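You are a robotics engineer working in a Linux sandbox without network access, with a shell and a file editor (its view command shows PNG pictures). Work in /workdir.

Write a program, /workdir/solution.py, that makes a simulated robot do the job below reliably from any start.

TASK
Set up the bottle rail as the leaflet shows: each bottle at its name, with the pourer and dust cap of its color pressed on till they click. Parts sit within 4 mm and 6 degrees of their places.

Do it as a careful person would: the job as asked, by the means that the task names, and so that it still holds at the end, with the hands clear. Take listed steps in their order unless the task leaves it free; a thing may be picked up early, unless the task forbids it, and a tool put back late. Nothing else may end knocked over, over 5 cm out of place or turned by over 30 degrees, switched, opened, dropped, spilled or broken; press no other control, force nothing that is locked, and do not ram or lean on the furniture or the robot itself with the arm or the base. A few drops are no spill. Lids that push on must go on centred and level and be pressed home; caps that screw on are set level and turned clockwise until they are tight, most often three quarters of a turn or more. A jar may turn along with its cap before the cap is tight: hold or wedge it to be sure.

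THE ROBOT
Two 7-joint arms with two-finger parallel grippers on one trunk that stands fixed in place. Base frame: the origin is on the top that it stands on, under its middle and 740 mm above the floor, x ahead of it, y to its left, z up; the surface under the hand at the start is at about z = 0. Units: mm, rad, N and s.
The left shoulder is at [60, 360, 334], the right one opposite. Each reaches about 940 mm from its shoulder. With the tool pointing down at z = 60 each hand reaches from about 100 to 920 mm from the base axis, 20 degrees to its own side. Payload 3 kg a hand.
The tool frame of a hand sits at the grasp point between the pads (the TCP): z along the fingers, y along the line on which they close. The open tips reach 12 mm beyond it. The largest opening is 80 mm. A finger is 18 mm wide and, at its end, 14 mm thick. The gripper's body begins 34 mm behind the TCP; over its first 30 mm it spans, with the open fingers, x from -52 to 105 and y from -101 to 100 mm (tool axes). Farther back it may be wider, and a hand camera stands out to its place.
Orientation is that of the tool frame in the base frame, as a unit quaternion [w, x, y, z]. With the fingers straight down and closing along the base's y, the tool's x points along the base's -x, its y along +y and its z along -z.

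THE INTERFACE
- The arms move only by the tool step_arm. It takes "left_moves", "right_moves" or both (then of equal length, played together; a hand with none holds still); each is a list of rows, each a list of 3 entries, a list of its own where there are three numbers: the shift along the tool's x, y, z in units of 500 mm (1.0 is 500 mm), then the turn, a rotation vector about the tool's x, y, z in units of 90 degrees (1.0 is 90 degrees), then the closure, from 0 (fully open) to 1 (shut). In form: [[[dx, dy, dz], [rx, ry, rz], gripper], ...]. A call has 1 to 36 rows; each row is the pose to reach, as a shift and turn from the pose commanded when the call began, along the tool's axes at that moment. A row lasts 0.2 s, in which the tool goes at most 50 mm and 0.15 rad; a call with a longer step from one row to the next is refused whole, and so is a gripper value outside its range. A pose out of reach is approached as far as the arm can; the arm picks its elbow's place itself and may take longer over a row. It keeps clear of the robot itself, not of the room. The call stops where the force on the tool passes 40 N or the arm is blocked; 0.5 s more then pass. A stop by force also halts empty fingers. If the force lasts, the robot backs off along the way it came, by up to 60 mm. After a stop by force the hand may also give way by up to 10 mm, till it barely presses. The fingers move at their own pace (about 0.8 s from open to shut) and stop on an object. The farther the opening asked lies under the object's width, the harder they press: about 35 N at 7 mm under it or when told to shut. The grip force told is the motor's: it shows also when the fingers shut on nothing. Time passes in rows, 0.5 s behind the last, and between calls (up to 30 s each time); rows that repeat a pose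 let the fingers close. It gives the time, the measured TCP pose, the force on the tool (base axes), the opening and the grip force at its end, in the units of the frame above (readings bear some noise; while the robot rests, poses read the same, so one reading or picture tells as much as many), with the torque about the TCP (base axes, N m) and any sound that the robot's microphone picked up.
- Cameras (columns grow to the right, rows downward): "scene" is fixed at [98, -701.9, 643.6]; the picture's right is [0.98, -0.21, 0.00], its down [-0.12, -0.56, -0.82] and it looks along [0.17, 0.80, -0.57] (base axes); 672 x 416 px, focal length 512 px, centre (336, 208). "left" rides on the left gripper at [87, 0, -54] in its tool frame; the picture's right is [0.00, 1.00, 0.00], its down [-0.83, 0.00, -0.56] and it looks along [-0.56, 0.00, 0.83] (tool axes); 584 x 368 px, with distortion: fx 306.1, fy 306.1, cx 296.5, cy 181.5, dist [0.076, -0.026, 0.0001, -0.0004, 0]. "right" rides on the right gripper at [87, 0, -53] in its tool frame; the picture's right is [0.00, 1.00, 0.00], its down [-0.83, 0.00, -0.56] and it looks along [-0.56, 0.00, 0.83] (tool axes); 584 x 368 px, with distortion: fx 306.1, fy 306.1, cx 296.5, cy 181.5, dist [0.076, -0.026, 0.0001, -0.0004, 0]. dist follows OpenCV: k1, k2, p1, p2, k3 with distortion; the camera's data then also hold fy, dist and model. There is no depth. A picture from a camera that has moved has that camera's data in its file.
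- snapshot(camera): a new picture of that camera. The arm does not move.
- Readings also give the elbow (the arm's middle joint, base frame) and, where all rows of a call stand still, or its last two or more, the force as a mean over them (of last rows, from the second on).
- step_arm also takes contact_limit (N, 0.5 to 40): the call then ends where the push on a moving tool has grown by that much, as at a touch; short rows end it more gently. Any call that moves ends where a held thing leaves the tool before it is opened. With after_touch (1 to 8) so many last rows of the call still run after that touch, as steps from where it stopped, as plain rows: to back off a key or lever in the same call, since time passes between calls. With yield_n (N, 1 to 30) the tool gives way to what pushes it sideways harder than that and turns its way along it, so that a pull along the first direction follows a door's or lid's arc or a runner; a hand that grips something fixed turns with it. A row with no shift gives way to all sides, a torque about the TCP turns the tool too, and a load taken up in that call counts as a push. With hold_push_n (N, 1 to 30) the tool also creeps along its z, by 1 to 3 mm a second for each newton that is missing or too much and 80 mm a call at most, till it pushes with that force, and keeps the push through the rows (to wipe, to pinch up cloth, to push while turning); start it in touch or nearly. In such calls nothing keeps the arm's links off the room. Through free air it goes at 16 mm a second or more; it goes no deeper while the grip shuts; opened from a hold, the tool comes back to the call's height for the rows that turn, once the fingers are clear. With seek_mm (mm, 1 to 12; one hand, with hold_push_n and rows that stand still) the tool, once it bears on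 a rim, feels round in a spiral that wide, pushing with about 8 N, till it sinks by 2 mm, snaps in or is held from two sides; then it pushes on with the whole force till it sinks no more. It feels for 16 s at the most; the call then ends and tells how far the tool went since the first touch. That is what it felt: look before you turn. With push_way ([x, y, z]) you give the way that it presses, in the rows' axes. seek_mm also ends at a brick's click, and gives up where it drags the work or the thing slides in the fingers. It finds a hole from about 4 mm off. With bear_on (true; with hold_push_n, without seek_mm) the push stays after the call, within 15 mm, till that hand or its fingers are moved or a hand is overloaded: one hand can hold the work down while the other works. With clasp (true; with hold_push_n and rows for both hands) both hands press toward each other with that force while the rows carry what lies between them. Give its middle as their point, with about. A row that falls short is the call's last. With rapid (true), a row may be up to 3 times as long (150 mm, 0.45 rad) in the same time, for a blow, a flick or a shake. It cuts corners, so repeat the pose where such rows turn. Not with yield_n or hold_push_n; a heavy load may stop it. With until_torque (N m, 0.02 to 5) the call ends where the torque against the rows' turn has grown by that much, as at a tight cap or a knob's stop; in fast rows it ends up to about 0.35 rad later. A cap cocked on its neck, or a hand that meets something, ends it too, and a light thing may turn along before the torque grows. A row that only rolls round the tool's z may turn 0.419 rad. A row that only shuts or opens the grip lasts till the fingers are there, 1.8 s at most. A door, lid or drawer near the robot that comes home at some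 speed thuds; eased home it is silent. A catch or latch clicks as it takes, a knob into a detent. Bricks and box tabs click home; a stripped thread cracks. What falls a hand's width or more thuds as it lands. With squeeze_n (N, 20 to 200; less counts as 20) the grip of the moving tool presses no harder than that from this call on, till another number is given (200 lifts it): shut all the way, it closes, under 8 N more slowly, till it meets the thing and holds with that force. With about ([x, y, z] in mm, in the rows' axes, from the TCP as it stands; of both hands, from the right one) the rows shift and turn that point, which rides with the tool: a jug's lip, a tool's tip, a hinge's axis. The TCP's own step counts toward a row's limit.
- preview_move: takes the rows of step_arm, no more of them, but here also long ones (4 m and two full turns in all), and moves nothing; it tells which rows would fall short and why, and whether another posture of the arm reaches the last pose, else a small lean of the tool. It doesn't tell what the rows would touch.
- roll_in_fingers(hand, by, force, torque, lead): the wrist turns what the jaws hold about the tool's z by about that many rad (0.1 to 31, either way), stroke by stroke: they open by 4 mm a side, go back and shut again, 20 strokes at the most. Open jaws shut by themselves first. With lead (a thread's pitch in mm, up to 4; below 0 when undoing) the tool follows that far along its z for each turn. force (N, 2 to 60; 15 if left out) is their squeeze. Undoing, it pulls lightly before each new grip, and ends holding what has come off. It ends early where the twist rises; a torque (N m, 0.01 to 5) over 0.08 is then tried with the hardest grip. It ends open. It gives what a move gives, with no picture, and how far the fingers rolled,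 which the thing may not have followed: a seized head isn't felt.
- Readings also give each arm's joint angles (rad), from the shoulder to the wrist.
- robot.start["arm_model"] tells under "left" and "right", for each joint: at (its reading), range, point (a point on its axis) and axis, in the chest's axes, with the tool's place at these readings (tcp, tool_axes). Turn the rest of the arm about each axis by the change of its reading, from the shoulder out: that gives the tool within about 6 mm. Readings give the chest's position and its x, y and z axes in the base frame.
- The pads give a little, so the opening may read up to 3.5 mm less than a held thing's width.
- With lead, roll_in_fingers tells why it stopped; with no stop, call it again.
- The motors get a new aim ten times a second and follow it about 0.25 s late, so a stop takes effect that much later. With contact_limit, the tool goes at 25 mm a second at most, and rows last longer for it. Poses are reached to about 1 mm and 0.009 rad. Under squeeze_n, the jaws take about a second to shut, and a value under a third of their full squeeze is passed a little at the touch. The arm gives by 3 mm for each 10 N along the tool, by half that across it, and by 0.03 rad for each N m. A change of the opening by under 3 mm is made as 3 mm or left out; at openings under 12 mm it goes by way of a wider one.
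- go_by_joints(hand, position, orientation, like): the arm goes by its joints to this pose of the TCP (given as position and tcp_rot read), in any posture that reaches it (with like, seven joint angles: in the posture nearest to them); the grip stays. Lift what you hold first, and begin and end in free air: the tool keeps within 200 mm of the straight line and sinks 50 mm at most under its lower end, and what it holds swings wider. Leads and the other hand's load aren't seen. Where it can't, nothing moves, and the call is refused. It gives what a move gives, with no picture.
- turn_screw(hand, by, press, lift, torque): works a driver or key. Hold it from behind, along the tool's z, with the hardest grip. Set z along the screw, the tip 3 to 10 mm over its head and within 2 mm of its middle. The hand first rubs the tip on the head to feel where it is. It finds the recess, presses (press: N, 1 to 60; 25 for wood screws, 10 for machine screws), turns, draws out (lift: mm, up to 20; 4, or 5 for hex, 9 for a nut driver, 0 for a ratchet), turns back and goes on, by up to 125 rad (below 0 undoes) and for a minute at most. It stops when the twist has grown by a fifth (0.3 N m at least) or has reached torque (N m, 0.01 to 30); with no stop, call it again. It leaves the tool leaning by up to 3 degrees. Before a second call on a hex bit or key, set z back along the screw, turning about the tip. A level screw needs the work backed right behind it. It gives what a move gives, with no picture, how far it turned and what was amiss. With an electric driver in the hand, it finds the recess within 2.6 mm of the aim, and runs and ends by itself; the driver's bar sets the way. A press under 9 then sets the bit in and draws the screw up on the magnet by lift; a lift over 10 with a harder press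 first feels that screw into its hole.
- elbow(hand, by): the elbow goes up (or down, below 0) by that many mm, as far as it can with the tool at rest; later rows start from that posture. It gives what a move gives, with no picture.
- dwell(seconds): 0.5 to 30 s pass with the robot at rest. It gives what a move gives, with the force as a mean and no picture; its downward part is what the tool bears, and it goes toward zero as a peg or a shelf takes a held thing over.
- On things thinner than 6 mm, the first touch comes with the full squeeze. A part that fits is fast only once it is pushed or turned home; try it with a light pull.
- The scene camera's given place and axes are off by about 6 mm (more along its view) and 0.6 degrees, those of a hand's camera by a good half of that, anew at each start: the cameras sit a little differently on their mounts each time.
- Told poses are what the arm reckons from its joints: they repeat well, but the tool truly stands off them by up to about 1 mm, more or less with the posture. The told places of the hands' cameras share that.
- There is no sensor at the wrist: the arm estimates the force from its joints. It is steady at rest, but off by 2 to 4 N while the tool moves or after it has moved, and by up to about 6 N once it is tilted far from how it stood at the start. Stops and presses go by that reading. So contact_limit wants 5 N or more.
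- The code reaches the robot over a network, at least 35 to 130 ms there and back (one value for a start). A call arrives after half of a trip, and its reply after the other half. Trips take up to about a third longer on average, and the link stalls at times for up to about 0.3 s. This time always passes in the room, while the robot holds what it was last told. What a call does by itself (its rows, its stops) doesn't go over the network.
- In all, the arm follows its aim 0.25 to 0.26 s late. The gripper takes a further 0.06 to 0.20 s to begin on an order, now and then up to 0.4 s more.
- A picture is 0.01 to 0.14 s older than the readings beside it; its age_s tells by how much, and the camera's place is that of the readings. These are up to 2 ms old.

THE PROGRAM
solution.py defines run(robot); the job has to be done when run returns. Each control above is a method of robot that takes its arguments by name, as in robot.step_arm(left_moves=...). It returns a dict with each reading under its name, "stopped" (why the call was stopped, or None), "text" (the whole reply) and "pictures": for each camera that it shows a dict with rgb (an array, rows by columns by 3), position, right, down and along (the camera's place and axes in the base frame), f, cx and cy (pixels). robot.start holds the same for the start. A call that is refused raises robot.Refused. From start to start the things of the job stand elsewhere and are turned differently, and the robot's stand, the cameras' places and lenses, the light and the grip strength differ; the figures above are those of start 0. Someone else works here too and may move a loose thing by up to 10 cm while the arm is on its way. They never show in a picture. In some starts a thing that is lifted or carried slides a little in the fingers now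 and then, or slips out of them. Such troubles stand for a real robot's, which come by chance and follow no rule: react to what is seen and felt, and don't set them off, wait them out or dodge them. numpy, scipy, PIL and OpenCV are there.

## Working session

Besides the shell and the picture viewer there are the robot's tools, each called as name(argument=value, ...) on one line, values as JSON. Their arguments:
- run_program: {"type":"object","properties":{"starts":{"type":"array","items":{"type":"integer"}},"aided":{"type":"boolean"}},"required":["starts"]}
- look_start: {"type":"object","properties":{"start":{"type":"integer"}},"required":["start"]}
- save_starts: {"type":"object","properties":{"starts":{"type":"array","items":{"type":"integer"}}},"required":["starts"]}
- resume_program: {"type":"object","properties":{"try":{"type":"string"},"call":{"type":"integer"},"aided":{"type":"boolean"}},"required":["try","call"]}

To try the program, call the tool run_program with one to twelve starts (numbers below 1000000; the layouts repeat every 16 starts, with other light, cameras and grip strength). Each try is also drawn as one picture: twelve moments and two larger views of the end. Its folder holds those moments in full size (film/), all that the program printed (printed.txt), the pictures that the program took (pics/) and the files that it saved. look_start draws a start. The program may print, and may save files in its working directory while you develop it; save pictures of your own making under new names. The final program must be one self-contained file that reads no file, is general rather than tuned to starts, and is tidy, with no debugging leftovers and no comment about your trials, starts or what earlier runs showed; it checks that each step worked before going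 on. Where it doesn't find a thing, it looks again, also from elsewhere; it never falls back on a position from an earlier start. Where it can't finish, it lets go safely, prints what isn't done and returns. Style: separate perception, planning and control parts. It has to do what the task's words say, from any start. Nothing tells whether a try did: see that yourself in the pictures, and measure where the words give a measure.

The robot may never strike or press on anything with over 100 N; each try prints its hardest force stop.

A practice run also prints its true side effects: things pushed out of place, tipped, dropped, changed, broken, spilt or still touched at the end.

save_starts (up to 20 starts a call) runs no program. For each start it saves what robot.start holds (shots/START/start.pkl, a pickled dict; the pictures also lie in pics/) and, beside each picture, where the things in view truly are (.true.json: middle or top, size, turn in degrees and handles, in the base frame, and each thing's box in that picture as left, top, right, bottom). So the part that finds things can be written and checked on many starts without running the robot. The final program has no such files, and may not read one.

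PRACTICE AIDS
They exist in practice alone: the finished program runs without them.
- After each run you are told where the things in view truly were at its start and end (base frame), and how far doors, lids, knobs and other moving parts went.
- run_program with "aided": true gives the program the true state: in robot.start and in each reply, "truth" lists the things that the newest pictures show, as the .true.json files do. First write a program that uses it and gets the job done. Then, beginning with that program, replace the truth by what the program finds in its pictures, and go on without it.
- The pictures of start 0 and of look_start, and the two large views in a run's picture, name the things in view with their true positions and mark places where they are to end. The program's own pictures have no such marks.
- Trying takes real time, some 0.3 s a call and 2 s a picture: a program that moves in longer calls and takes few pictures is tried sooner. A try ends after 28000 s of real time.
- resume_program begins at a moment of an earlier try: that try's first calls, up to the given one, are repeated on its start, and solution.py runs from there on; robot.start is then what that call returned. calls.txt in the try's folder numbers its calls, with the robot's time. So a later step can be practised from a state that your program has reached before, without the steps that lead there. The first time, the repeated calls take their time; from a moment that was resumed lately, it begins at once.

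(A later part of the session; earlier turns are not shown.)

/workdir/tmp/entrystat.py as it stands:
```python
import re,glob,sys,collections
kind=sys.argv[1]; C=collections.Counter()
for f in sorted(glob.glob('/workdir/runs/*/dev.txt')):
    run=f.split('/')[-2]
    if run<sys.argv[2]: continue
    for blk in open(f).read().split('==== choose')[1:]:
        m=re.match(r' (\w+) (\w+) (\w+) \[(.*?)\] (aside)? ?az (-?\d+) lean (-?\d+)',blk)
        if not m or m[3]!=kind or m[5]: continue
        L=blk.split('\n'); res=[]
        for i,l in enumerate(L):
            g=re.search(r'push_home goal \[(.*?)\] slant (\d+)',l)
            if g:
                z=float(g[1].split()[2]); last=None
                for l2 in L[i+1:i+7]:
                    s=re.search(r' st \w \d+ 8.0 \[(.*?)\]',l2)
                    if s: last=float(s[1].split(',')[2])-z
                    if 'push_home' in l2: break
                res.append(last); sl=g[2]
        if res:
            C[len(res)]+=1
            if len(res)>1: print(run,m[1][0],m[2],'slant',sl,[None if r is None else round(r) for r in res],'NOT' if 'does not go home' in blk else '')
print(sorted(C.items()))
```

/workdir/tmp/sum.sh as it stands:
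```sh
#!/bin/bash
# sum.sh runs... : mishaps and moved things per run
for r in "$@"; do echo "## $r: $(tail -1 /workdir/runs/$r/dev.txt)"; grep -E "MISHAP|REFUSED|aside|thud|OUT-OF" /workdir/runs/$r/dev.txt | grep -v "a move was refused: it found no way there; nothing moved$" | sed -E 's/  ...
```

run_program(starts=[1012,1013,1014,1015,1016,1017,1018,1019,1020,1021,1022,1023], aided=true)

```text
start 1012: the program ran to its end; ended at 770 s after 457 calls; force stops 0; side effects: none; picture: runs/036_start1012/film.png
truly, at the start (base frame, mm): bottle rail middle [316.0, 69.0, 25.0], turned 164.0 degrees; small light rum bottle middle [213.0, 424.0, 78.0], turned 83.0 degrees; small gold rum bottle middle [381.0, 268.0, 78.0], turned -7.0 degrees; small dark rum bottle middle [191.0, 275.0, 78.0], turned 51.0 degrees; small lime juice bottle middle [464.0, 400.0, 78.0], turned 144.0 degrees; blue pourer middle [495.0, -230.0, 42.0], turned -66.0 degrees; blue dust cap middle [267.0, -294.0, 8.0], turned 1.0 degrees; yellow pourer middle [347.0, -133.0, 19.0], turned 99.0 degrees; yellow dust cap middle [89.0, -93.0, 8.0], turned -125.0 degrees; red pourer middle [292.0, -353.0, 19.0], turned -177.0 degrees; red dust cap middle [266.0, -159.0, 8.0], turned 173.0 degrees; green pourer middle [475.0, -184.0, 42.0], turned -66.0 degrees; green dust cap middle [241.0, -235.0, 8.0], turned 12.0 degrees; leaflet middle [631.0, 203.0, 133.0], turned -89.0 degrees; drying block middle [485.0, -207.0, 14.0], turned -66.0 degrees
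truly, at the end (base frame, mm): bottle rail middle [316.0, 69.0, 25.0], turned 164.0 degrees; small light rum bottle middle [422.0, 37.0, 86.0], turned 122.0 degrees; small gold rum bottle middle [352.0, 60.0, 86.0], turned -4.0 degrees; small dark rum bottle middle [282.0, 80.0, 86.0], turned -49.0 degrees; small lime juice bottle middle [208.0, 98.0, 86.0], turned 56.0 degrees; blue pourer middle [422.0, 37.0, 177.0], turned -17.0 degrees; blue dust cap middle [422.0, 37.0, 199.0], turned -78.0 degrees; yellow pourer middle [352.0, 60.0, 177.0], turned 62.0 degrees; yellow dust cap middle [352.0, 60.0, 199.0], turned 47.0 degrees; red pourer middle [282.0, 80.0, 177.0], turned 58.0 degrees; red dust cap middle [282.0, 80.0, 199.0], turned -122.0 degrees; green pourer middle [208.0, 98.0, 177.0], turned -26.0 degrees; green dust cap middle [208.0, 98.0, 199.0], turned -95.0 degrees
The yellow bottle is in place.
Trying again: the green bottle slipped out of the fingers.
The green bottle is in place.
The blue bottle is in place.
The red bottle is in place.
The blue pourer is in place.
The green pourer is in place.
The red pourer is in place.
The yellow pourer is in place.
The blue cap is in place.
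The green cap is in place.
The red cap is in place.
The yellow cap is in place.
The bottle rail is set up.

start 1013: the program ran to its end; ended at 814 s after 501 calls; force stops 0; side effects: none; picture: runs/036_start1013/film.png
truly, at the start (base frame, mm): bottle rail middle [315.0, 67.0, 25.0], turned 26.0 degrees; small light rum bottle middle [207.0, 328.0, 78.0], turned 69.0 degrees; small gold rum bottle middle [396.0, 226.0, 78.0], turned -23.0 degrees; small dark rum bottle middle [343.0, 378.0, 78.0], turned 157.0 degrees; small lime juice bottle middle [440.0, 315.0, 78.0], turned 166.0 degrees; blue pourer middle [334.0, -305.0, 19.0], turned 79.0 degrees; blue dust cap middle [254.0, -375.0, 8.0], turned -35.0 degrees; yellow pourer middle [354.0, -86.0, 19.0], turned 72.0 degrees; yellow dust cap middle [163.0, -110.0, 8.0], turned 167.0 degrees; red pourer middle [473.0, -318.0, 19.0], turned -72.0 degrees; red dust cap middle [261.0, -99.0, 8.0], turned 114.0 degrees; green pourer middle [385.0, -225.0, 42.0], turned -90.0 degrees; green dust cap middle [224.0, -299.0, 8.0], turned -33.0 degrees; leaflet middle [661.0, 37.0, 133.0], turned -91.0 degrees; drying block middle [385.0, -250.0, 14.0], turned -90.0 degrees
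truly, at the end (base frame, mm): bottle rail middle [315.0, 67.0, 25.0], turned 26.0 degrees; small light rum bottle middle [215.0, 18.0, 86.0], turned 20.0 degrees; small gold rum bottle middle [282.0, 50.0, 86.0], turned 1.0 degrees; small dark rum bottle middle [350.0, 83.0, 86.0], turned -132.0 degrees; small lime juice bottle middle [415.0, 115.0, 86.0], turned -173.0 degrees; blue pourer middle [215.0, 18.0, 177.0], turned -80.0 degrees; blue dust cap middle [215.0, 18.0, 199.0], turned -39.0 degrees; yellow pourer middle [282.0, 50.0, 177.0], turned -80.0 degrees; yellow dust cap middle [282.0, 50.0, 199.0], turned -36.0 degrees; red pourer middle [350.0, 83.0, 177.0], turned -50.0 degrees; red dust cap middle [350.0, 83.0, 199.0], turned -83.0 degrees; green pourer middle [415.0, 115.0, 177.0], turned -61.0 degrees; green dust cap middle [415.0, 115.0, 199.0], turned -9.0 degrees
The yellow bottle is in place.
The red bottle is in place.
The green bottle is in place.
The blue bottle is in place.
The red pourer is in place.
The green pourer is in place.
The yellow pourer is in place.
The blue pourer is in place.
The blue cap is in place.
The green cap is in place.
The red cap is in place.
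Trying again: the yellow cap has moved.
The yellow cap has not clicked yet.
The yellow cap is in place.
The bottle rail is set up.

start 1014: the program ran to its end; ended at 754 s after 420 calls; force stops 0; side effects: none; picture: runs/036_start1014/film.png
truly, at the start (base frame, mm): bottle rail middle [256.0, 135.0, 25.0], turned -28.0 degrees; small light rum bottle middle [202.0, 533.0, 78.0], turned -82.0 degrees; small gold rum bottle middle [376.0, 350.0, 78.0], turned -30.0 degrees; small dark rum bottle middle [218.0, 363.0, 78.0], turned -67.0 degrees; small lime juice bottle middle [456.0, 553.0, 78.0], turned 45.0 degrees; blue pourer middle [415.0, -163.0, 42.0], turned -89.0 degrees; blue dust cap middle [188.0, -267.0, 8.0], turned -15.0 degrees; yellow pourer middle [413.0, -63.0, 42.0], turned -89.0 degrees; yellow dust cap middle [296.0, -5.0, 8.0], turned -76.0 degrees; red pourer middle [595.0, -160.0, 19.0], turned 47.0 degrees; red dust cap middle [295.0, -66.0, 8.0], turned -11.0 degrees; green pourer middle [414.0, -113.0, 42.0], turned -89.0 degrees; green dust cap middle [268.0, -181.0, 8.0], turned 144.0 degrees; leaflet middle [600.0, 137.0, 133.0], turned -80.0 degrees; drying block middle [415.0, -138.0, 14.0], turned -89.0 degrees
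truly, at the end (base frame, mm): bottle rail middle [256.0, 135.0, 25.0], turned -28.0 degrees; small light rum bottle middle [158.0, 188.0, 86.0], turned 129.0 degrees; small gold rum bottle middle [223.0, 152.0, 86.0], turned -40.0 degrees; small dark rum bottle middle [289.0, 118.0, 86.0], turned 153.0 degrees; small lime juice bottle middle [354.0, 85.0, 86.0], turned -6.0 degrees; blue pourer middle [158.0, 188.0, 177.0], turned -69.0 degrees; blue dust cap middle [158.0, 188.0, 199.0], turned -132.0 degrees; yellow pourer middle [223.0, 152.0, 177.0], turned -42.0 degrees; yellow dust cap middle [223.0, 152.0, 199.0], turned -87.0 degrees; red pourer middle [289.0, 118.0, 177.0], turned 179.0 degrees; red dust cap middle [289.0, 118.0, 199.0], turned -133.0 degrees; green pourer middle [354.0, 85.0, 177.0], turned -44.0 degrees; green dust cap middle [354.0, 85.0, 199.0], turned -63.0 degrees
The yellow bottle is in place.
The green bottle is in place.
The red bottle is in place.
The blue bottle is in place.
The yellow pourer is in place.
The green pourer is in place.
The blue pourer is in place.
The red pourer is in place.
The green cap is in place.
The yellow cap is in place.
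The red cap is in place.
The blue cap is in place.
The bottle rail is set up.

start 1015: the program ran to its end; ended at 880 s after 487 calls; force stops 0; side effects: none; picture: runs/036_start1015/film.png
truly, at the start (base frame, mm): bottle rail middle [280.0, 112.0, 25.0], turned 0.0 degrees; small light rum bottle middle [357.0, 304.0, 78.0], turned -89.0 degrees; small gold rum bottle middle [564.0, 287.0, 78.0], turned -40.0 degrees; small dark rum bottle middle [195.0, 232.0, 78.0], turned -146.0 degrees; small lime juice bottle middle [319.0, 448.0, 78.0], turned -90.0 degrees; blue pourer middle [385.0, -225.0, 42.0], turned -90.0 degrees; blue dust cap middle [308.0, -213.0, 8.0], turned 20.0 degrees; yellow pourer middle [407.0, -11.0, 19.0], turned 6.0 degrees; yellow dust cap middle [197.0, -117.0, 8.0], turned -10.0 degrees; red pourer middle [234.0, -346.0, 19.0], turned -176.0 degrees; red dust cap middle [254.0, -7.0, 8.0], turned 53.0 degrees; green pourer middle [385.0, -175.0, 42.0], turned -90.0 degrees; green dust cap middle [116.0, -178.0, 8.0], turned -92.0 degrees; leaflet middle [578.0, -18.0, 133.0], turned -83.0 degrees; drying block middle [385.0, -200.0, 14.0], turned -90.0 degrees
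truly, at the end (base frame, mm): bottle rail middle [280.0, 112.0, 25.0], turned 0.0 degrees; small light rum bottle middle [170.0, 111.0, 86.0], turned -31.0 degrees; small gold rum bottle middle [243.0, 112.0, 86.0], turned -119.0 degrees; small dark rum bottle middle [318.0, 114.0, 86.0], turned -176.0 degrees; small lime juice bottle middle [392.0, 115.0, 86.0], turned -120.0 degrees; blue pourer middle [170.0, 111.0, 177.0], turned -61.0 degrees; blue dust cap middle [170.0, 111.0, 199.0], turned -3.0 degrees; yellow pourer middle [177.0, 204.0, 15.0], turned -95.0 degrees; yellow dust cap middle [197.0, -117.0, 8.0], turned -10.0 degrees; red pourer middle [318.0, 114.0, 177.0], turned -112.0 degrees; red dust cap middle [318.0, 114.0, 199.0], turned -112.0 degrees; green pourer middle [392.0, 115.0, 177.0], turned -61.0 degrees; green dust cap middle [392.0, 115.0, 199.0], turned -106.0 degrees
The blue bottle is in place.
The red bottle is in place.
The green bottle is in place.
The yellow bottle is in place.
The blue pourer is in place.
The green pourer is in place.
The red pourer is in place.
Trying again: the yellow pourer lies otherwise than planned.
Trying again: the yellow pourer cannot be put on as it is held.
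Trying again: the yellow pourer slipped out of the fingers.
Trying again: no arm can get at the remaining pourers.
Trying again: the right arm stopped short.
Trying again: the right arm stopped short.
Trying again: the right arm stopped short.
The blue cap is in place.
The green cap is in place.
The red cap is in place.
Not done: yellow pourer, yellow cap.

start 1016: the program ran to its end; ended at 944 s after 531 calls; force stops 0; side effects: none; picture: runs/036_start1016/film.png
truly, at the start (base frame, mm): bottle rail middle [276.0, 18.0, 25.0], turned -90.0 degrees; small light rum bottle middle [361.0, 373.0, 78.0], turned 17.0 degrees; small gold rum bottle middle [468.0, 155.0, 78.0], turned 23.0 degrees; small dark rum bottle middle [173.0, 220.0, 78.0], turned 162.0 degrees; small lime juice bottle middle [577.0, 352.0, 78.0], turned -85.0 degrees; blue pourer middle [473.0, -228.0, 14.0], turned 30.0 degrees; blue dust cap middle [318.0, -338.0, 8.0], turned 174.0 degrees; yellow pourer middle [385.0, -156.0, 42.0], turned -70.0 degrees; yellow dust cap middle [92.0, -217.0, 8.0], turned -13.0 degrees; red pourer middle [487.0, -284.0, 14.0], turned -9.0 degrees; red dust cap middle [395.0, -82.0, 8.0], turned -146.0 degrees; green pourer middle [402.0, -203.0, 42.0], turned -70.0 degrees; green dust cap middle [210.0, -314.0, 8.0], turned -165.0 degrees; leaflet middle [647.0, 45.0, 133.0], turned -94.0 degrees; drying block middle [410.0, -226.0, 14.0], turned -70.0 degrees
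truly, at the end (base frame, mm): bottle rail middle [276.0, 18.0, 25.0], turned -90.0 degrees; small light rum bottle middle [279.0, 128.0, 86.0], turned -36.0 degrees; small gold rum bottle middle [276.0, 56.0, 86.0], turned -18.0 degrees; small dark rum bottle middle [278.0, -20.0, 86.0], turned -177.0 degrees; small lime juice bottle middle [277.0, -94.0, 86.0], turned -159.0 degrees; blue pourer middle [279.0, 128.0, 177.0], turned 109.0 degrees; blue dust cap middle [279.0, 128.0, 199.0], turned -12.0 degrees; yellow pourer middle [276.0, 56.0, 177.0], turned -71.0 degrees; yellow dust cap middle [276.0, 56.0, 199.0], turned 24.0 degrees; red pourer middle [278.0, -20.0, 177.0], turned 9.0 degrees; red dust cap middle [278.0, -20.0, 199.0], turned 32.0 degrees; green pourer middle [277.0, -94.0, 177.0], turned -97.0 degrees; green dust cap middle [277.0, -94.0, 199.0], turned -87.0 degrees
The blue bottle is in place.
The yellow bottle is in place.
The green bottle is in place.
The red bottle is in place.
The green pourer is in place.
The yellow pourer is in place.
The red pourer is in place.
The blue pourer is in place.
The blue cap is in place.
The red cap is in place.
The green cap is in place.
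The yellow cap is in place.
The bottle rail is set up.

start 1017: the program ran to its end; ended at 733 s after 447 calls; force stops 0; side effects: none; picture: runs/036_start1017/film.png
truly, at the start (base frame, mm): bottle rail middle [297.0, 150.0, 25.0], turned 0.0 degrees; small light rum bottle middle [248.0, 439.0, 78.0], turned -10.0 degrees; small gold rum bottle middle [438.0, 310.0, 78.0], turned -13.0 degrees; small dark rum bottle middle [246.0, 333.0, 78.0], turned -52.0 degrees; small lime juice bottle middle [517.0, 482.0, 78.0], turned -100.0 degrees; blue pourer middle [427.0, -201.0, 42.0], turned -89.0 degrees; blue dust cap middle [88.0, -224.0, 8.0], turned -86.0 degrees; yellow pourer middle [425.0, -101.0, 42.0], turned -89.0 degrees; yellow dust cap middle [338.0, -101.0, 8.0], turned 104.0 degrees; red pourer middle [428.0, -251.0, 42.0], turned -89.0 degrees; red dust cap middle [273.0, -65.0, 8.0], turned 140.0 degrees; green pourer middle [426.0, -151.0, 42.0], turned -89.0 degrees; green dust cap middle [303.0, -224.0, 8.0], turned 104.0 degrees; leaflet middle [611.0, 127.0, 133.0], turned -98.0 degrees; drying block middle [426.0, -176.0, 14.0], turned -89.0 degrees
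truly, at the end (base frame, mm): bottle rail middle [297.0, 150.0, 25.0], turned 0.0 degrees; small light rum bottle middle [186.0, 153.0, 86.0], turned -129.0 degrees; small gold rum bottle middle [260.0, 149.0, 86.0], turned -13.0 degrees; small dark rum bottle middle [333.0, 150.0, 86.0], turned -12.0 degrees; small lime juice bottle middle [407.0, 149.0, 86.0], turned -163.0 degrees; blue pourer middle [186.0, 153.0, 177.0], turned -41.0 degrees; blue dust cap middle [186.0, 153.0, 199.0], turned -157.0 degrees; yellow pourer middle [260.0, 149.0, 177.0], turned -68.0 degrees; yellow dust cap middle [260.0, 149.0, 199.0], turned -74.0 degrees; red pourer middle [333.0, 150.0, 177.0], turned -68.0 degrees; red dust cap middle [333.0, 150.0, 199.0], turned -94.0 degrees; green pourer middle [407.0, 149.0, 177.0], turned -36.0 degrees; green dust cap middle [407.0, 149.0, 199.0], turned 92.0 degrees
The yellow bottle is in place.
The red bottle is in place.
The green bottle is in place.
The blue bottle is in place.
The yellow pourer is in place.
The red pourer is in place.
The blue pourer is in place.
The green pourer is in place.
The yellow cap is in place.
The red cap is in place.
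Trying again: the green cap has moved.
The green cap is in place.
The blue cap is in place.
The bottle rail is set up.

start 1018: the program ran to its end; ended at 702 s after 413 calls; force stops 0; side effects: none; picture: runs/036_start1018/film.png
truly, at the start (base frame, mm): bottle rail middle [309.0, 84.0, 25.0], turned 171.0 degrees; small light rum bottle middle [209.0, 387.0, 78.0], turned -45.0 degrees; small gold rum bottle middle [334.0, 245.0, 78.0], turned 25.0 degrees; small dark rum bottle middle [404.0, 386.0, 78.0], turned 102.0 degrees; small lime juice bottle middle [433.0, 489.0, 78.0], turned 33.0 degrees; blue pourer middle [390.0, -190.0, 42.0], turned -76.0 degrees; blue dust cap middle [105.0, -176.0, 8.0], turned 11.0 degrees; yellow pourer middle [366.0, -93.0, 42.0], turned -76.0 degrees; yellow dust cap middle [191.0, -197.0, 8.0], turned 79.0 degrees; red pourer middle [304.0, -325.0, 19.0], turned -120.0 degrees; red dust cap middle [200.0, -86.0, 8.0], turned 15.0 degrees; green pourer middle [378.0, -142.0, 42.0], turned -76.0 degrees; green dust cap middle [245.0, -132.0, 8.0], turned 136.0 degrees; leaflet middle [624.0, 79.0, 133.0], turned -82.0 degrees; drying block middle [384.0, -166.0, 14.0], turned -76.0 degrees
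truly, at the end (base frame, mm): bottle rail middle [309.0, 84.0, 25.0], turned 171.0 degrees; small light rum bottle middle [418.0, 65.0, 86.0], turned -155.0 degrees; small gold rum bottle middle [346.0, 79.0, 86.0], turned 15.0 degrees; small dark rum bottle middle [273.0, 88.0, 86.0], turned 91.0 degrees; small lime juice bottle middle [199.0, 101.0, 86.0], turned -37.0 degrees; blue pourer middle [418.0, 65.0, 177.0], turned -48.0 degrees; blue dust cap middle [418.0, 65.0, 199.0], turned 86.0 degrees; yellow pourer middle [346.0, 79.0, 177.0], turned -30.0 degrees; yellow dust cap middle [346.0, 79.0, 199.0], turned 52.0 degrees; red pourer middle [273.0, 88.0, 177.0], turned -142.0 degrees; red dust cap middle [273.0, 88.0, 199.0], turned -100.0 degrees; green pourer middle [199.0, 101.0, 177.0], turned -32.0 degrees; green dust cap middle [199.0, 101.0, 199.0], turned -85.0 degrees
The yellow bottle is in place.
The red bottle is in place.
The green bottle is in place.
The blue bottle is in place.
The blue pourer is in place.
The yellow pourer is in place.
The green pourer is in place.
The red pourer is in place.
The red cap is in place.
The yellow cap is in place.
The blue cap is in place.
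The green cap is in place.
The bottle rail is set up.

start 1019: the program ran to its end; ended at 796 s after 459 calls; force stops 0; side effects: none; picture: runs/036_start1019/film.png
truly, at the start (base frame, mm): bottle rail middle [263.0, 128.0, 25.0], turned 135.0 degrees; small light rum bottle middle [179.0, 441.0, 78.0], turned 123.0 degrees; small gold rum bottle middle [467.0, 440.0, 78.0], turned -160.0 degrees; small dark rum bottle middle [427.0, 355.0, 78.0], turned 8.0 degrees; small lime juice bottle middle [337.0, 455.0, 78.0], turned -78.0 degrees; blue pourer middle [397.0, -246.0, 42.0], turned -89.0 degrees; blue dust cap middle [304.0, -318.0, 8.0], turned -74.0 degrees; yellow pourer middle [385.0, -79.0, 19.0], turned -43.0 degrees; yellow dust cap middle [89.0, -90.0, 8.0], turned -58.0 degrees; red pourer middle [398.0, -296.0, 42.0], turned -89.0 degrees; red dust cap middle [201.0, -68.0, 8.0], turned 42.0 degrees; green pourer middle [397.0, -196.0, 42.0], turned -89.0 degrees; green dust cap middle [259.0, -204.0, 8.0], turned -172.0 degrees; leaflet middle [594.0, 79.0, 133.0], turned -107.0 degrees; drying block middle [397.0, -221.0, 14.0], turned -89.0 degrees
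truly, at the end (base frame, mm): bottle rail middle [263.0, 128.0, 25.0], turned 135.0 degrees; small light rum bottle middle [341.0, 50.0, 86.0], turned 103.0 degrees; small gold rum bottle middle [291.0, 104.0, 86.0], turned -69.0 degrees; small dark rum bottle middle [237.0, 155.0, 86.0], turned 18.0 degrees; small lime juice bottle middle [186.0, 206.0, 86.0], turned -30.0 degrees; blue pourer middle [341.0, 50.0, 177.0], turned -57.0 degrees; blue dust cap middle [341.0, 50.0, 199.0], turned 38.0 degrees; yellow pourer middle [291.0, 104.0, 177.0], turned 41.0 degrees; yellow dust cap middle [291.0, 104.0, 199.0], turned -27.0 degrees; red pourer middle [237.0, 155.0, 177.0], turned -49.0 degrees; red dust cap middle [237.0, 155.0, 199.0], turned 62.0 degrees; green pourer middle [186.0, 206.0, 177.0], turned -109.0 degrees; green dust cap middle [186.0, 206.0, 199.0], turned 37.0 degrees
The red bottle is in place.
The yellow bottle is in place.
The green bottle is in place.
The blue bottle is in place.
The red pourer is in place.
The blue pourer is in place.
The green pourer is in place.
The yellow pourer is in place.
The red cap is in place.
The blue cap is in place.
The green cap is in place.
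The yellow cap is in place.
The bottle rail is set up.

start 1020: the program ran to its end; ended at 801 s after 444 calls; force stops 0; side effects: none; picture: runs/036_start1020/film.png
truly, at the start (base frame, mm): bottle rail middle [352.0, 130.0, 25.0], turned 144.0 degrees; small light rum bottle middle [199.0, 433.0, 78.0], turned -117.0 degrees; small gold rum bottle middle [615.0, 342.0, 78.0], turned 64.0 degrees; small dark rum bottle middle [370.0, 389.0, 78.0], turned -154.0 degrees; small lime juice bottle middle [526.0, 429.0, 78.0], turned -1.0 degrees; blue pourer middle [362.0, -218.0, 42.0], turned -103.0 degrees; blue dust cap middle [146.0, -238.0, 8.0], turned 37.0 degrees; yellow pourer middle [384.0, -121.0, 42.0], turned -103.0 degrees; yellow dust cap middle [154.0, -116.0, 8.0], turned 53.0 degrees; red pourer middle [460.0, -319.0, 19.0], turned -136.0 degrees; red dust cap middle [268.0, -98.0, 8.0], turned -174.0 degrees; green pourer middle [373.0, -169.0, 42.0], turned -103.0 degrees; green dust cap middle [280.0, -261.0, 8.0], turned 37.0 degrees; leaflet middle [641.0, 26.0, 133.0], turned -83.0 degrees; drying block middle [367.0, -194.0, 14.0], turned -103.0 degrees
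truly, at the end (base frame, mm): bottle rail middle [352.0, 130.0, 25.0], turned 144.0 degrees; small light rum bottle middle [441.0, 66.0, 86.0], turned 143.0 degrees; small gold rum bottle middle [382.0, 108.0, 86.0], turned 33.0 degrees; small dark rum bottle middle [323.0, 151.0, 86.0], turned -104.0 degrees; small lime juice bottle middle [264.0, 195.0, 86.0], turned -101.0 degrees; blue pourer middle [441.0, 66.0, 177.0], turned -96.0 degrees; blue dust cap middle [441.0, 66.0, 199.0], turned -138.0 degrees; yellow pourer middle [382.0, 108.0, 177.0], turned -77.0 degrees; yellow dust cap middle [382.0, 108.0, 199.0], turned 30.0 degrees; red pourer middle [323.0, 151.0, 177.0], turned 68.0 degrees; red dust cap middle [323.0, 151.0, 199.0], turned 29.0 degrees; green pourer middle [264.0, 195.0, 177.0], turned -171.0 degrees; green dust cap middle [264.0, 195.0, 199.0], turned 37.0 degrees
The red bottle is in place.
The yellow bottle is in place.
The green bottle is in place.
The blue bottle is in place.
The yellow pourer is in place.
The red pourer is in place.
The blue pourer is in place.
The green pourer is in place.
The yellow cap is in place.
The red cap is in place.
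Trying again: the blue cap lies otherwise than planned.
The green cap is in place.
The blue cap is in place.
The bottle rail is set up.

start 1021: the program ran to its end; ended at 875 s after 479 calls; force stops 0; side effects: none; picture: runs/036_start1021/film.png
truly, at the start (base frame, mm): bottle rail middle [293.0, 103.0, 25.0], turned -96.0 degrees; small light rum bottle middle [264.0, 510.0, 78.0], turned 149.0 degrees; small gold rum bottle middle [403.0, 300.0, 78.0], turned -170.0 degrees; small dark rum bottle middle [149.0, 203.0, 78.0], turned 110.0 degrees; small lime juice bottle middle [463.0, 393.0, 78.0], turned -66.0 degrees; blue pourer middle [264.0, -173.0, 19.0], turned -124.0 degrees; blue dust cap middle [187.0, -304.0, 8.0], turned -25.0 degrees; yellow pourer middle [388.0, -113.0, 42.0], turned -88.0 degrees; yellow dust cap middle [200.0, -162.0, 8.0], turned 78.0 degrees; red pourer middle [480.0, -293.0, 19.0], turned 119.0 degrees; red dust cap middle [316.0, -94.0, 8.0], turned 114.0 degrees; green pourer middle [390.0, -163.0, 42.0], turned -88.0 degrees; green dust cap middle [247.0, -272.0, 8.0], turned 42.0 degrees; leaflet middle [581.0, -17.0, 133.0], turned -93.0 degrees; drying block middle [391.0, -188.0, 14.0], turned -88.0 degrees
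truly, at the end (base frame, mm): bottle rail middle [293.0, 103.0, 25.0], turned -96.0 degrees; small light rum bottle middle [306.0, 213.0, 86.0], turned 149.0 degrees; small gold rum bottle middle [297.0, 141.0, 86.0], turned 143.0 degrees; small dark rum bottle middle [288.0, 66.0, 86.0], turned 129.0 degrees; small lime juice bottle middle [281.0, -5.0, 86.0], turned -161.0 degrees; blue pourer middle [306.0, 213.0, 177.0], turned 28.0 degrees; blue dust cap middle [306.0, 213.0, 199.0], turned 18.0 degrees; yellow pourer middle [297.0, 141.0, 177.0], turned -127.0 degrees; yellow dust cap middle [298.0, 140.0, 200.0], turned -22.0 degrees; red pourer middle [288.0, 66.0, 177.0], turned -131.0 degrees; red dust cap middle [288.0, 66.0, 199.0], turned -22.0 degrees; green pourer middle [281.0, -5.0, 177.0], turned -62.0 degrees; green dust cap middle [281.0, -5.0, 199.0], turned -62.0 degrees
The yellow bottle is in place.
The green bottle is in place.
The blue bottle is in place.
The red bottle is in place.
The green pourer is in place.
The yellow pourer is in place.
The blue pourer is in place.
The red pourer is in place.
The green cap is in place.
The yellow cap is in place.
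The red cap is in place.
The blue cap is in place.
The bottle rail is set up.

start 1022: the program ran to its end; ended at 794 s after 453 calls; force stops 0; side effects: none; picture: runs/036_start1022/film.png
truly, at the start (base frame, mm): bottle rail middle [336.0, 262.0, 25.0], turned -136.0 degrees; small gold rum bottle middle [483.0, 454.0, 78.0], turned -74.0 degrees; small dark rum bottle middle [283.0, 507.0, 78.0], turned -119.0 degrees; small lime juice bottle middle [488.0, 601.0, 78.0], turned -13.0 degrees; blue pourer middle [436.0, -98.0, 42.0], turned -90.0 degrees; blue dust cap middle [168.0, -202.0, 8.0], turned -161.0 degrees; yellow pourer middle [436.0, 2.0, 42.0], turned -90.0 degrees; yellow dust cap middle [210.0, 72.0, 8.0], turned 145.0 degrees; red pourer middle [499.0, -246.0, 19.0], turned -12.0 degrees; red dust cap middle [186.0, -13.0, 8.0], turned -65.0 degrees; green pourer middle [436.0, -48.0, 42.0], turned -90.0 degrees; green dust cap middle [252.0, -71.0, 8.0], turned -109.0 degrees; leaflet middle [629.0, 71.0, 133.0], turned -82.0 degrees; drying block middle [436.0, -73.0, 14.0], turned -90.0 degrees
truly, at the end (base frame, mm): bottle rail middle [336.0, 262.0, 25.0], turned -136.0 degrees; small light rum bottle middle [416.0, 339.0, 86.0], turned 35.0 degrees; small gold rum bottle middle [363.0, 290.0, 86.0], turned -103.0 degrees; small dark rum bottle middle [309.0, 237.0, 86.0], turned 161.0 degrees; small lime juice bottle middle [257.0, 184.0, 86.0], turned -14.0 degrees; blue pourer middle [416.0, 339.0, 177.0], turned -39.0 degrees; blue dust cap middle [416.0, 339.0, 199.0], turned 72.0 degrees; yellow pourer middle [363.0, 290.0, 177.0], turned -130.0 degrees; yellow dust cap middle [363.0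, 290.0, 199.0], turned -72.0 degrees; red pourer middle [309.0, 237.0, 177.0], turned -48.0 degrees; red dust cap middle [309.0, 237.0, 199.0], turned -17.0 degrees; green pourer middle [257.0, 184.0, 177.0], turned -50.0 degrees; green dust cap middle [257.0, 184.0, 199.0], turned -28.0 degrees
The yellow bottle is in place.
The green bottle is in place.
The red bottle is in place.
The blue bottle is in place.
The blue pourer is in place.
The red pourer is in place.
The yellow pourer is in place.
The green pourer is in place.
The red cap is in place.
Trying again: the green cap has moved.
The green cap is in place.
The blue cap is in place.
The yellow cap is in place.
The bottle rail is set up.

start 1023: the program ran to its end; ended at 746 s after 423 calls; force stops 0; side effects: none; picture: runs/036_start1023/film.png
truly, at the start (base frame, mm): bottle rail middle [272.0, 166.0, 25.0], turned -21.0 degrees; small light rum bottle middle [348.0, 552.0, 78.0], turned -19.0 degrees; small gold rum bottle middle [437.0, 409.0, 78.0], turned -170.0 degrees; small dark rum bottle middle [306.0, 329.0, 78.0], turned -122.0 degrees; small lime juice bottle middle [431.0, 502.0, 78.0], turned -18.0 degrees; blue pourer middle [494.0, -150.0, 19.0], turned 97.0 degrees; blue dust cap middle [170.0, -158.0, 8.0], turned 102.0 degrees; yellow pourer middle [352.0, 22.0, 42.0], turned -81.0 degrees; yellow dust cap middle [176.0, 4.0, 8.0], turned 5.0 degrees; red pourer middle [404.0, -269.0, 19.0], turned -15.0 degrees; red dust cap middle [265.0, -10.0, 8.0], turned 92.0 degrees; green pourer middle [360.0, -27.0, 42.0], turned -81.0 degrees; green dust cap middle [300.0, -242.0, 8.0], turned 85.0 degrees; leaflet middle [590.0, 167.0, 133.0], turned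 -90.0 degrees; drying block middle [364.0, -52.0, 14.0], turned -81.0 degrees
truly, at the end (base frame, mm): bottle rail middle [272.0, 166.0, 25.0], turned -21.0 degrees; small light rum bottle middle [167.0, 204.0, 86.0], turned -157.0 degrees; small gold rum bottle middle [238.0, 177.0, 86.0], turned 179.0 degrees; small dark rum bottle middle [307.0, 150.0, 86.0], turned -101.0 degrees; small lime juice bottle middle [375.0, 126.0, 86.0], turned -21.0 degrees; blue pourer middle [167.0, 204.0, 177.0], turned -103.0 degrees; blue dust cap middle [167.0, 204.0, 199.0], turned -128.0 degrees; yellow pourer middle [238.0, 177.0, 177.0], turned -68.0 degrees; yellow dust cap middle [238.0, 177.0, 199.0], turned -112.0 degrees; red pourer middle [307.0, 150.0, 177.0], turned -118.0 degrees; red dust cap middle [307.0, 150.0, 199.0], turned -93.0 degrees; green pourer middle [375.0, 126.0, 177.0], turned -90.0 degrees; green dust cap middle [375.0, 126.0, 199.0], turned -81.0 degrees
The yellow bottle is in place.
The red bottle is in place.
The green bottle is in place.
The blue bottle is in place.
The yellow pourer is in place.
The green pourer is in place.
The red pourer is in place.
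The blue pourer is in place.
The green cap is in place.
The yellow cap is in place.
The blue cap is in place.
The red cap is in place.
The bottle rail is set up.
```

```bash
cd /workdir; tmp/sum.sh 036_start1015; grep -n "choose.*yellow pourer" runs/036_start1015/dev.txt | cut -c1-150; python3 tmp/capstat.py 036 | awk '{n++; if ($NF ~ /SLIP/) s++} END {print n, s+0}'; python3 tmp/entrystat.py bottle 036
```

```text
## 036_start1015: 487  880 real 1885 cpu 242
==== choose right yellow pourer [415. -12.  17.] aside az 210 lean 12 h 38 open 62 cost 3.0 cpu 6
248  436 plan_move_aside [324. 306.  17.]
260  464 MISHAP the yellow pourer lies otherwise than planned
278  488 MISHAP the yellow pourer cannot be put on as it is held
302  529   gj r [233. 207. 361.] dq 1.80 dt 3.1 off 0.13  STOP stopped (right hand): the held thing left the tool; the commanded p
302  529 MISHAP the yellow pourer slipped out of the fingers
328  587 MISHAP no arm can get at the remaining pourers
351  629 MISHAP the right arm stopped short
353  635 MISHAP the right arm stopped short
355  639 MISHAP the right arm stopped short
==== choose left red cap [255.  -8.   8.] aside az 180 lean -35 h 16 open 35 cost 0.9 cpu 6
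440  775 plan_move_aside [301. 298.   8.]
260:==== choose right yellow pourer [415. -12.  17.] aside az 210 lean 12 h 38 open 62 cost 3.0 cpu 6
280:==== choose right yellow pourer [324. 305.  16.]  az 0 lean 0 h 30 open 49 cost 2.0 cpu 2
294:==== choose right yellow pourer [316. 307.  15.]  az 0 lean 0 h 30 open 49 cost 4.0 cpu 2
317:==== choose right yellow pourer [315. 306.  15.]  az 0 lean 0 h 38 open 49 cost 5.2 cpu 3
62 0
[(1, 48)]
```

```bash
cd /workdir; ls; ls src; wc -l src/*; cat tmp/show.sh; tmp/show.sh 036_start1015 240 365 220
```

```text
build.sh
pics
runs
shots
solution.py
src
src_v1
src_v2
src_v3
src_v4
src_v5
src_v6
start0
tmp
ctl.py
job.py
kin.py
obst.py
p1_common.py
plan.py
see1.py
see2.py
see3.py
see4.py
   199 src/ctl.py
   550 src/job.py
   131 src/kin.py
    45 src/obst.py
   315 src/p1_common.py
   428 src/plan.py
   187 src/see1.py
    22 src/see2.py
   233 src/see3.py
   136 src/see4.py
  2246 total
#!/bin/bash
# show.sh run from to : dev log without joint angles and neighbour lists
awk -v a=$2 -v b=$3 '{n=$1+0; if ($1 ~ /^[0-9]+$/) c=n; if (c>=a && c<=b) print}' /workdir/runs/$1/dev.txt | grep -v '^            ' | sed -E 's/ \[[- 0-9.]{30,}\] ?/ /; s/stopped in row/row/; s/\((left|right) hand\): //; s/the force on the tool changed by as much as was asked.*/limit/' | cut -c1-${4:-170}
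241  427 find_parts 
242  429   st r 2  [399.0, -16.4, 57.8] F [1.7, 1.4, 0.5] w 61.2 0.1 
245  431   st r 1  [399.9, -15.0, 51.0] F [-0.6, 0.9, 0.8] w 61.2 0.1 
246  432   st r 6 8.0 [405.1, -11.5, 20.8] F [0.7, 0.3, 1.2] w 61.2 0.0 
246  432 take_hold 0.93 err(depth,lat,z) [ 0.4 -0.7  0.5] tilt 68/70
247  434   st r 1  [405.1, -11.7, 20.8] F [0.7, 0.4, 0.9] w 30.2 25.6 
248  436   st r 8  [389.8, -24.2, 214.6] F [1.0, 1.0, 1.3] w 30.2 25.1 
248  436 plan_move_aside [324. 306.  17.]
249  443   gj r [437.  32. 320.] dq 0.15 dt 7.0 off 0.05 
250  445   gj r [319. 301. 216.] dq 0.77 dt 2.0 off 0.03 
251  447   st r 7  [318.4, 300.7, 50.5] F [1.2, -0.2, 0.5] w 30.2 24.8 
252  449   st r 7 8.0 [318.3, 300.6, 20.2] F [2.2, 0.7, 0.5] w 30.2 25.3 
253  450   st r 1  [318.3, 300.5, 20.0] F [2.3, 0.4, 0.7] w 52.3 0.0 
254  452   st r 7  [318.1, 300.2, 215.4] F [2.7, 1.6, 0.5] w 52.3 0.1 
254  452 
==== choose right yellow pourer [324. 305.  16.]  az 0 lean 0 h 30 open 49 cost 2.0 cpu 2
255  456   gj r [404. 291. 251.] dq 0.18 dt 4.1 off 0.01 
256  460   gj r [322. 305. 212.] dq 2.27 dt 4.5 off 0.00 
257  462   st r 1  [322.3, 305.4, 211.9] F [0.9, 0.0, 0.3] w 49.2 0.1 
258  463   st r 4  [322.0, 305.6, 112.1] F [1.3, 1.4, 0.2] w 49.2 0.1 
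260  464   (truth moved) yellow pourer [407.0, -11.0, 19.0] -> [310.0, 305.0, 15.0] 92
260  464 find_parts 
260  464 MISHAP the yellow pourer lies otherwise than planned
261  466   gj r [360. 253. 263.] dq 0.47 dt 2.1 off 0.00 
262  468   gj r [285.   8. 269.] dq 0.94 dt 2.0 off 0.04 
263  470   st r 1  [284.8, 8.3, 269.0] F [2.2, -0.4, 0.3] w 79.9 0.0 
265  471 measure_rail 0.65 n48 shift [ 1.4 -1.4  0. ] true [280.0, 112.0, 25.0] got [281.6 110.5   0. ]
265  471 
==== choose right yellow pourer [316. 307.  15.]  az 0 lean 0 h 30 open 49 cost 4.0 cpu 2
266  475   gj r [372. 211. 263.] dq 0.97 dt 4.1 off 0.01 
267  476   gj r [314. 306. 210.] dq 0.32 dt 1.3 off 0.01 
268  477   st r 1  [313.5, 306.2, 210.2] F [1.5, 0.2, -0.2] w 49.0 0.0 
269  478   st r 4  [313.4, 306.9, 111.0] F [1.4, 0.9, 1.4] w 49.0 0.1 
271  480 find_parts 
272  481   st r 2  [313.6, 306.4, 53.0] F [0.8, 1.0, 0.9] w 49.0 0.1 
275  483   st r 1  [313.3, 306.8, 45.1] F [-0.6, -0.6, 0.8] w 49.0 0.1 
276  485   st r 7 8.0 [313.8, 306.2, 14.9] F [1.1, 0.8, 0.3] w 49.0 0.2 
276  485 take_hold 0.83 err(depth,lat,z) [ 0.7 -0.6 -0.7] tilt 92/92
277  486   st r 1  [314.1, 306.5, 15.7] F [2.2, 0.1, 1.2] w 28.6 24.5 
278  488   st r 8  [313.6, 306.2, 210.7] F [0.8, 1.7, -0.3] w 28.6 25.2 
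278  488 MISHAP the yellow pourer cannot be put on as it is held
279  491   gj r [314. 306. 310.] dq 0.29 dt 2.7 off 0.02 
280  494   st r 10  [313.5, 306.1, 44.6] F [1.8, 0.3, 2.1] w 28.6 24.9 
281  495   st r 6 8.0 [313.4, 306.1, 15.2] F [0.3, 0.5, 2.4] w 28.3 25.4 
282  496   st r 1  [313.5, 306.0, 15.1] F [0.7, 0.4, 1.2] w 49.4 0.1 
283  499   st r 10  [313.1, 306.3, 309.4] F [1.5, 0.2, 0.5] w 49.4 0.0 
284  502   gj r [285.   8. 269.] dq 1.41 dt 2.8 off 0.06 
285  503   st r 1  [284.6, 8.3, 268.8] F [1.8, 1.4, 0.4] w 79.9 0.2 
287  504 measure_rail 0.72 n46 shift [0.4 0.3 0. ] true [280.0, 112.0, 25.0] got [280.5 112.3   0. ]
287  504 
==== choose right yellow pourer [315. 306.  15.]  az 0 lean 0 h 38 open 49 cost 5.2 cpu 3
288  508   gj r [481. 145. 435.] dq 0.69 dt 4.5 off 0.02 
289  511   gj r [306. 305. 210.] dq 1.16 dt 2.7 off 0.05 
290  512   st r 1  [305.5, 304.6, 210.3] F [1.9, 1.1, 0.8] w 49.0 0.1 
291  514   st r 4  [304.5, 305.1, 110.8] F [0.8, 0.1, -0.9] w 49.0 0.0 
293  515 find_parts 
294  516   st r 2  [307.1, 305.1, 53.4] F [0.4, -1.0, 0.4] w 49.0 0.2 
297  518   st r 1  [307.9, 304.9, 44.8] F [2.7, 0.6, 0.3] w 49.0 0.1 
298  520   st r 7 8.0 [308.0, 305.6, 15.1] F [0.3, -1.0, 1.6] w 49.0 0.0 
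298  520 take_hold 0.82 err(depth,lat,z) [ 0.9 -0.6  0.3] tilt 92/92
299  522   st r 1  [307.8, 305.0, 15.4] F [0.4, -1.0, 1.5] w 28.1 24.6 
300  524   st r 8  [308.2, 304.7, 210.0] F [3.0, 0.0, -0.1] w 28.1 25.0 
301  526   gj r [424. 267. 286.] dq 0.18 dt 2.0 off 0.02 
302  529   gj r [233. 207. 361.] dq 1.80 dt 3.1 off 0.13  STOP stopped the held thing left the tool; the commanded pose is now the measured one HEARD thud
302  529 MISHAP the yellow pourer slipped out of the fingers
303  532   gj r [285.   8. 269.] dq 1.66 dt 3.2 off 0.02 
304  534   st r 1  [284.5, 8.4, 268.8] F [0.5, 1.8, 0.6] w 79.4 0.0 
306  535   (truth moved) yellow pourer [312.0, 305.0, 14.0] -> [177.0, 204.0, 15.0] 92
306  535 measure_rail 0.70 n46 shift [0.9 0.4 0. ] true [280.0, 112.0, 25.0] got [281.1 112.3   0. ]
307  540   gj r [ 521. -610.  389.] dq 2.44 dt 5.0 off 0.09 
308  543   gj l [307. 222. 347.] dq 1.61 dt 3.3 off 0.01 
309  544   st l 1  [307.4, 222.0, 346.4] F [2.3, 0.1, -1.8] w 79.9 0.0 
311  545 find_parts 
312  547   gj l [276. 118. 339.] dq 0.47 dt 1.9 off 0.02 
314  548 find_parts 
315  551   gj l [280. 305. 334.] dq 1.27 dt 3.1 off 0.01 
317  552 find_parts 
318  554   gj l [334. 228. 471.] dq 0.50 dt 2.2 off 0.01 
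320  555 find_parts 
321  557   gj l [329. 149. 353.] dq 0.48 dt 1.9 off 0.01 
323  558 find_parts 
324  562   gj l [521. 610. 390.] dq 1.83 dt 4.1 off 0.07 
325  567   gj r [339.  -3. 374.] dq 1.92 dt 4.2 off 0.21 
327  568 find_parts 
328  587   gj r [ 521. -610.  389.] dq 1.93 dt 19.7 off 0.08 
328  587 MISHAP no arm can get at the remaining pourers
329  591   gj l [260. 200. 346.] dq 1.73 dt 3.7 off 0.01 
331  592 find_parts 
332  596   gj l [521. 610. 390.] dq 1.72 dt 4.0 off 0.08 
333  600   gj r [318.   8. 280.] dq 2.03 dt 4.1 off 0.03 
335  601 measure_seated blue pourer 0.78 shift [ 1.3 -0.1 -0.4] err(depth,lat,z) [-0.1 -1.1 -0.5] tilt 0/0
335  601 measure_seated green pourer 0.83 shift [0.4 0.  0. ] err(depth,lat,z) [-0.2 -0.3 -0.4] tilt 0/0
335  601 measure_seated red pourer 0.84 shift [ 0.6 -0.5 -0.1] err(depth,lat,z) [ 0.3 -0.7 -0.3] tilt 0/0
335  601 
==== choose right blue cap [ 309. -213.    8.]  az 0 lean -15 h 19 open 36 cost 2.8 cpu 4
336  608   gj r [ 335. -204.  257.] dq 1.00 dt 6.5 off 0.05 
337  609   st r 1  [335.9, -204.2, 256.8] F [1.8, 1.1, 1.3] w 35.5 0.1 
338  611   st r 5  [335.1, -204.8, 107.1] F [0.9, 1.2, 0.6] w 35.5 0.0 
340  612 find_parts 
341  613   st r 2  [322.3, -208.3, 52.4] F [0.9, 0.6, 1.3] w 35.5 0.1 
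344  615   st r 1  [319.8, -208.4, 44.5] F [0.4, 0.8, -0.8] w 35.5 0.0 
345  617   st r 6 8.0 [312.4, -211.1, 15.6] F [1.8, 0.1, 1.0] w 35.5 0.0 
345  617 take_hold 0.90 err(depth,lat,z) [ 1.4  0.3 -0. ] tilt 93/94 yaw 20/20
346  618   st r 1  [312.4, -211.2, 15.5] F [1.8, 0.2, 0.7] w 12.0 3.3 
347  620   st r 9  [335.4, -203.2, 257.4] F [1.4, 0.7, 0.7] w 12.0 3.1 
348  627   gj r [175. 104. 298.] dq 2.78 dt 6.1 off 0.00 
350  628 measure_held blue cap 0.97 shift [ 0.1 -0.1  0.5] turn 0.2 err(depth,lat,z) [1.3 0.  1.7] tilt 0/0
351  629   st r 2  [174.4, 104.0, 297.8] F [0.1, 1.6, -0.7] w 11.8 3.5  STOP row 1 the held thing left the tool; the commanded pose is now the measured one
351  629 MISHAP the right arm stopped short
352  634   gj r [ 313. -211.  311.] dq 3.02 dt 4.9 off 0.02 
353  635   st r 10  [312.7, -210.7, 231.2] F [2.1, -0.4, 2.2] w 11.8 3.3  STOP row 3 the held thing left the tool; the commanded pose is now the measured one
353  635 MISHAP the right arm stopped short
354  637   gj r [ 313. -211.  311.] dq 0.77 dt 2.1 off 0.00 
355  639   st r 10  [312.5, -211.5, 116.8] F [0.4, 1.1, 1.8] w 11.8 3.9  STOP row 7 the held thing left the tool; the commanded pose is now the measured one
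355  639 MISHAP the right arm stopped short
356  641   gj r [ 313. -211.  311.] dq 0.67 dt 1.8 off 0.01 
357  644   st r 10  [312.6, -210.7, 45.4] F [0.5, 0.0, -0.3] w 11.8 3.2 
358  645   st r 6 8.0 [312.8, -210.8, 15.6] F [1.4, 0.6, 0.2] w 11.8 3.7 
359  646   st r 1  [312.9, -210.8, 15.7] F [1.5, 0.7, 0.4] w 35.8 0.0 
360  649   st r 10  [312.5, -211.1, 310.6] F [0.9, 0.5, 0.3] w 35.8 0.1 
360  649 
==== choose left blue cap [ 309. -212.    8.]  az 0 lean -15 h 19 open 36 cost 2.5 cpu 6
361  659   gj r [ 521. -610.  389.] dq 1.97 dt 10.2 off 0.09 
362  662   gj l [574.  49. 355.] dq 1.45 dt 3.1 off 0.01 
363  665   gj l [ 336. -203.  257.] dq 0.95 dt 2.3 off 0.02 
364  666   st l 1  [335.6, -202.5, 256.9] F [1.1, 0.6, -1.4] w 35.5 0.1 
365  667   st l 5  [335.6, -203.4, 107.2] F [0.4, -1.4, 0.0] w 35.5 0.0 
```

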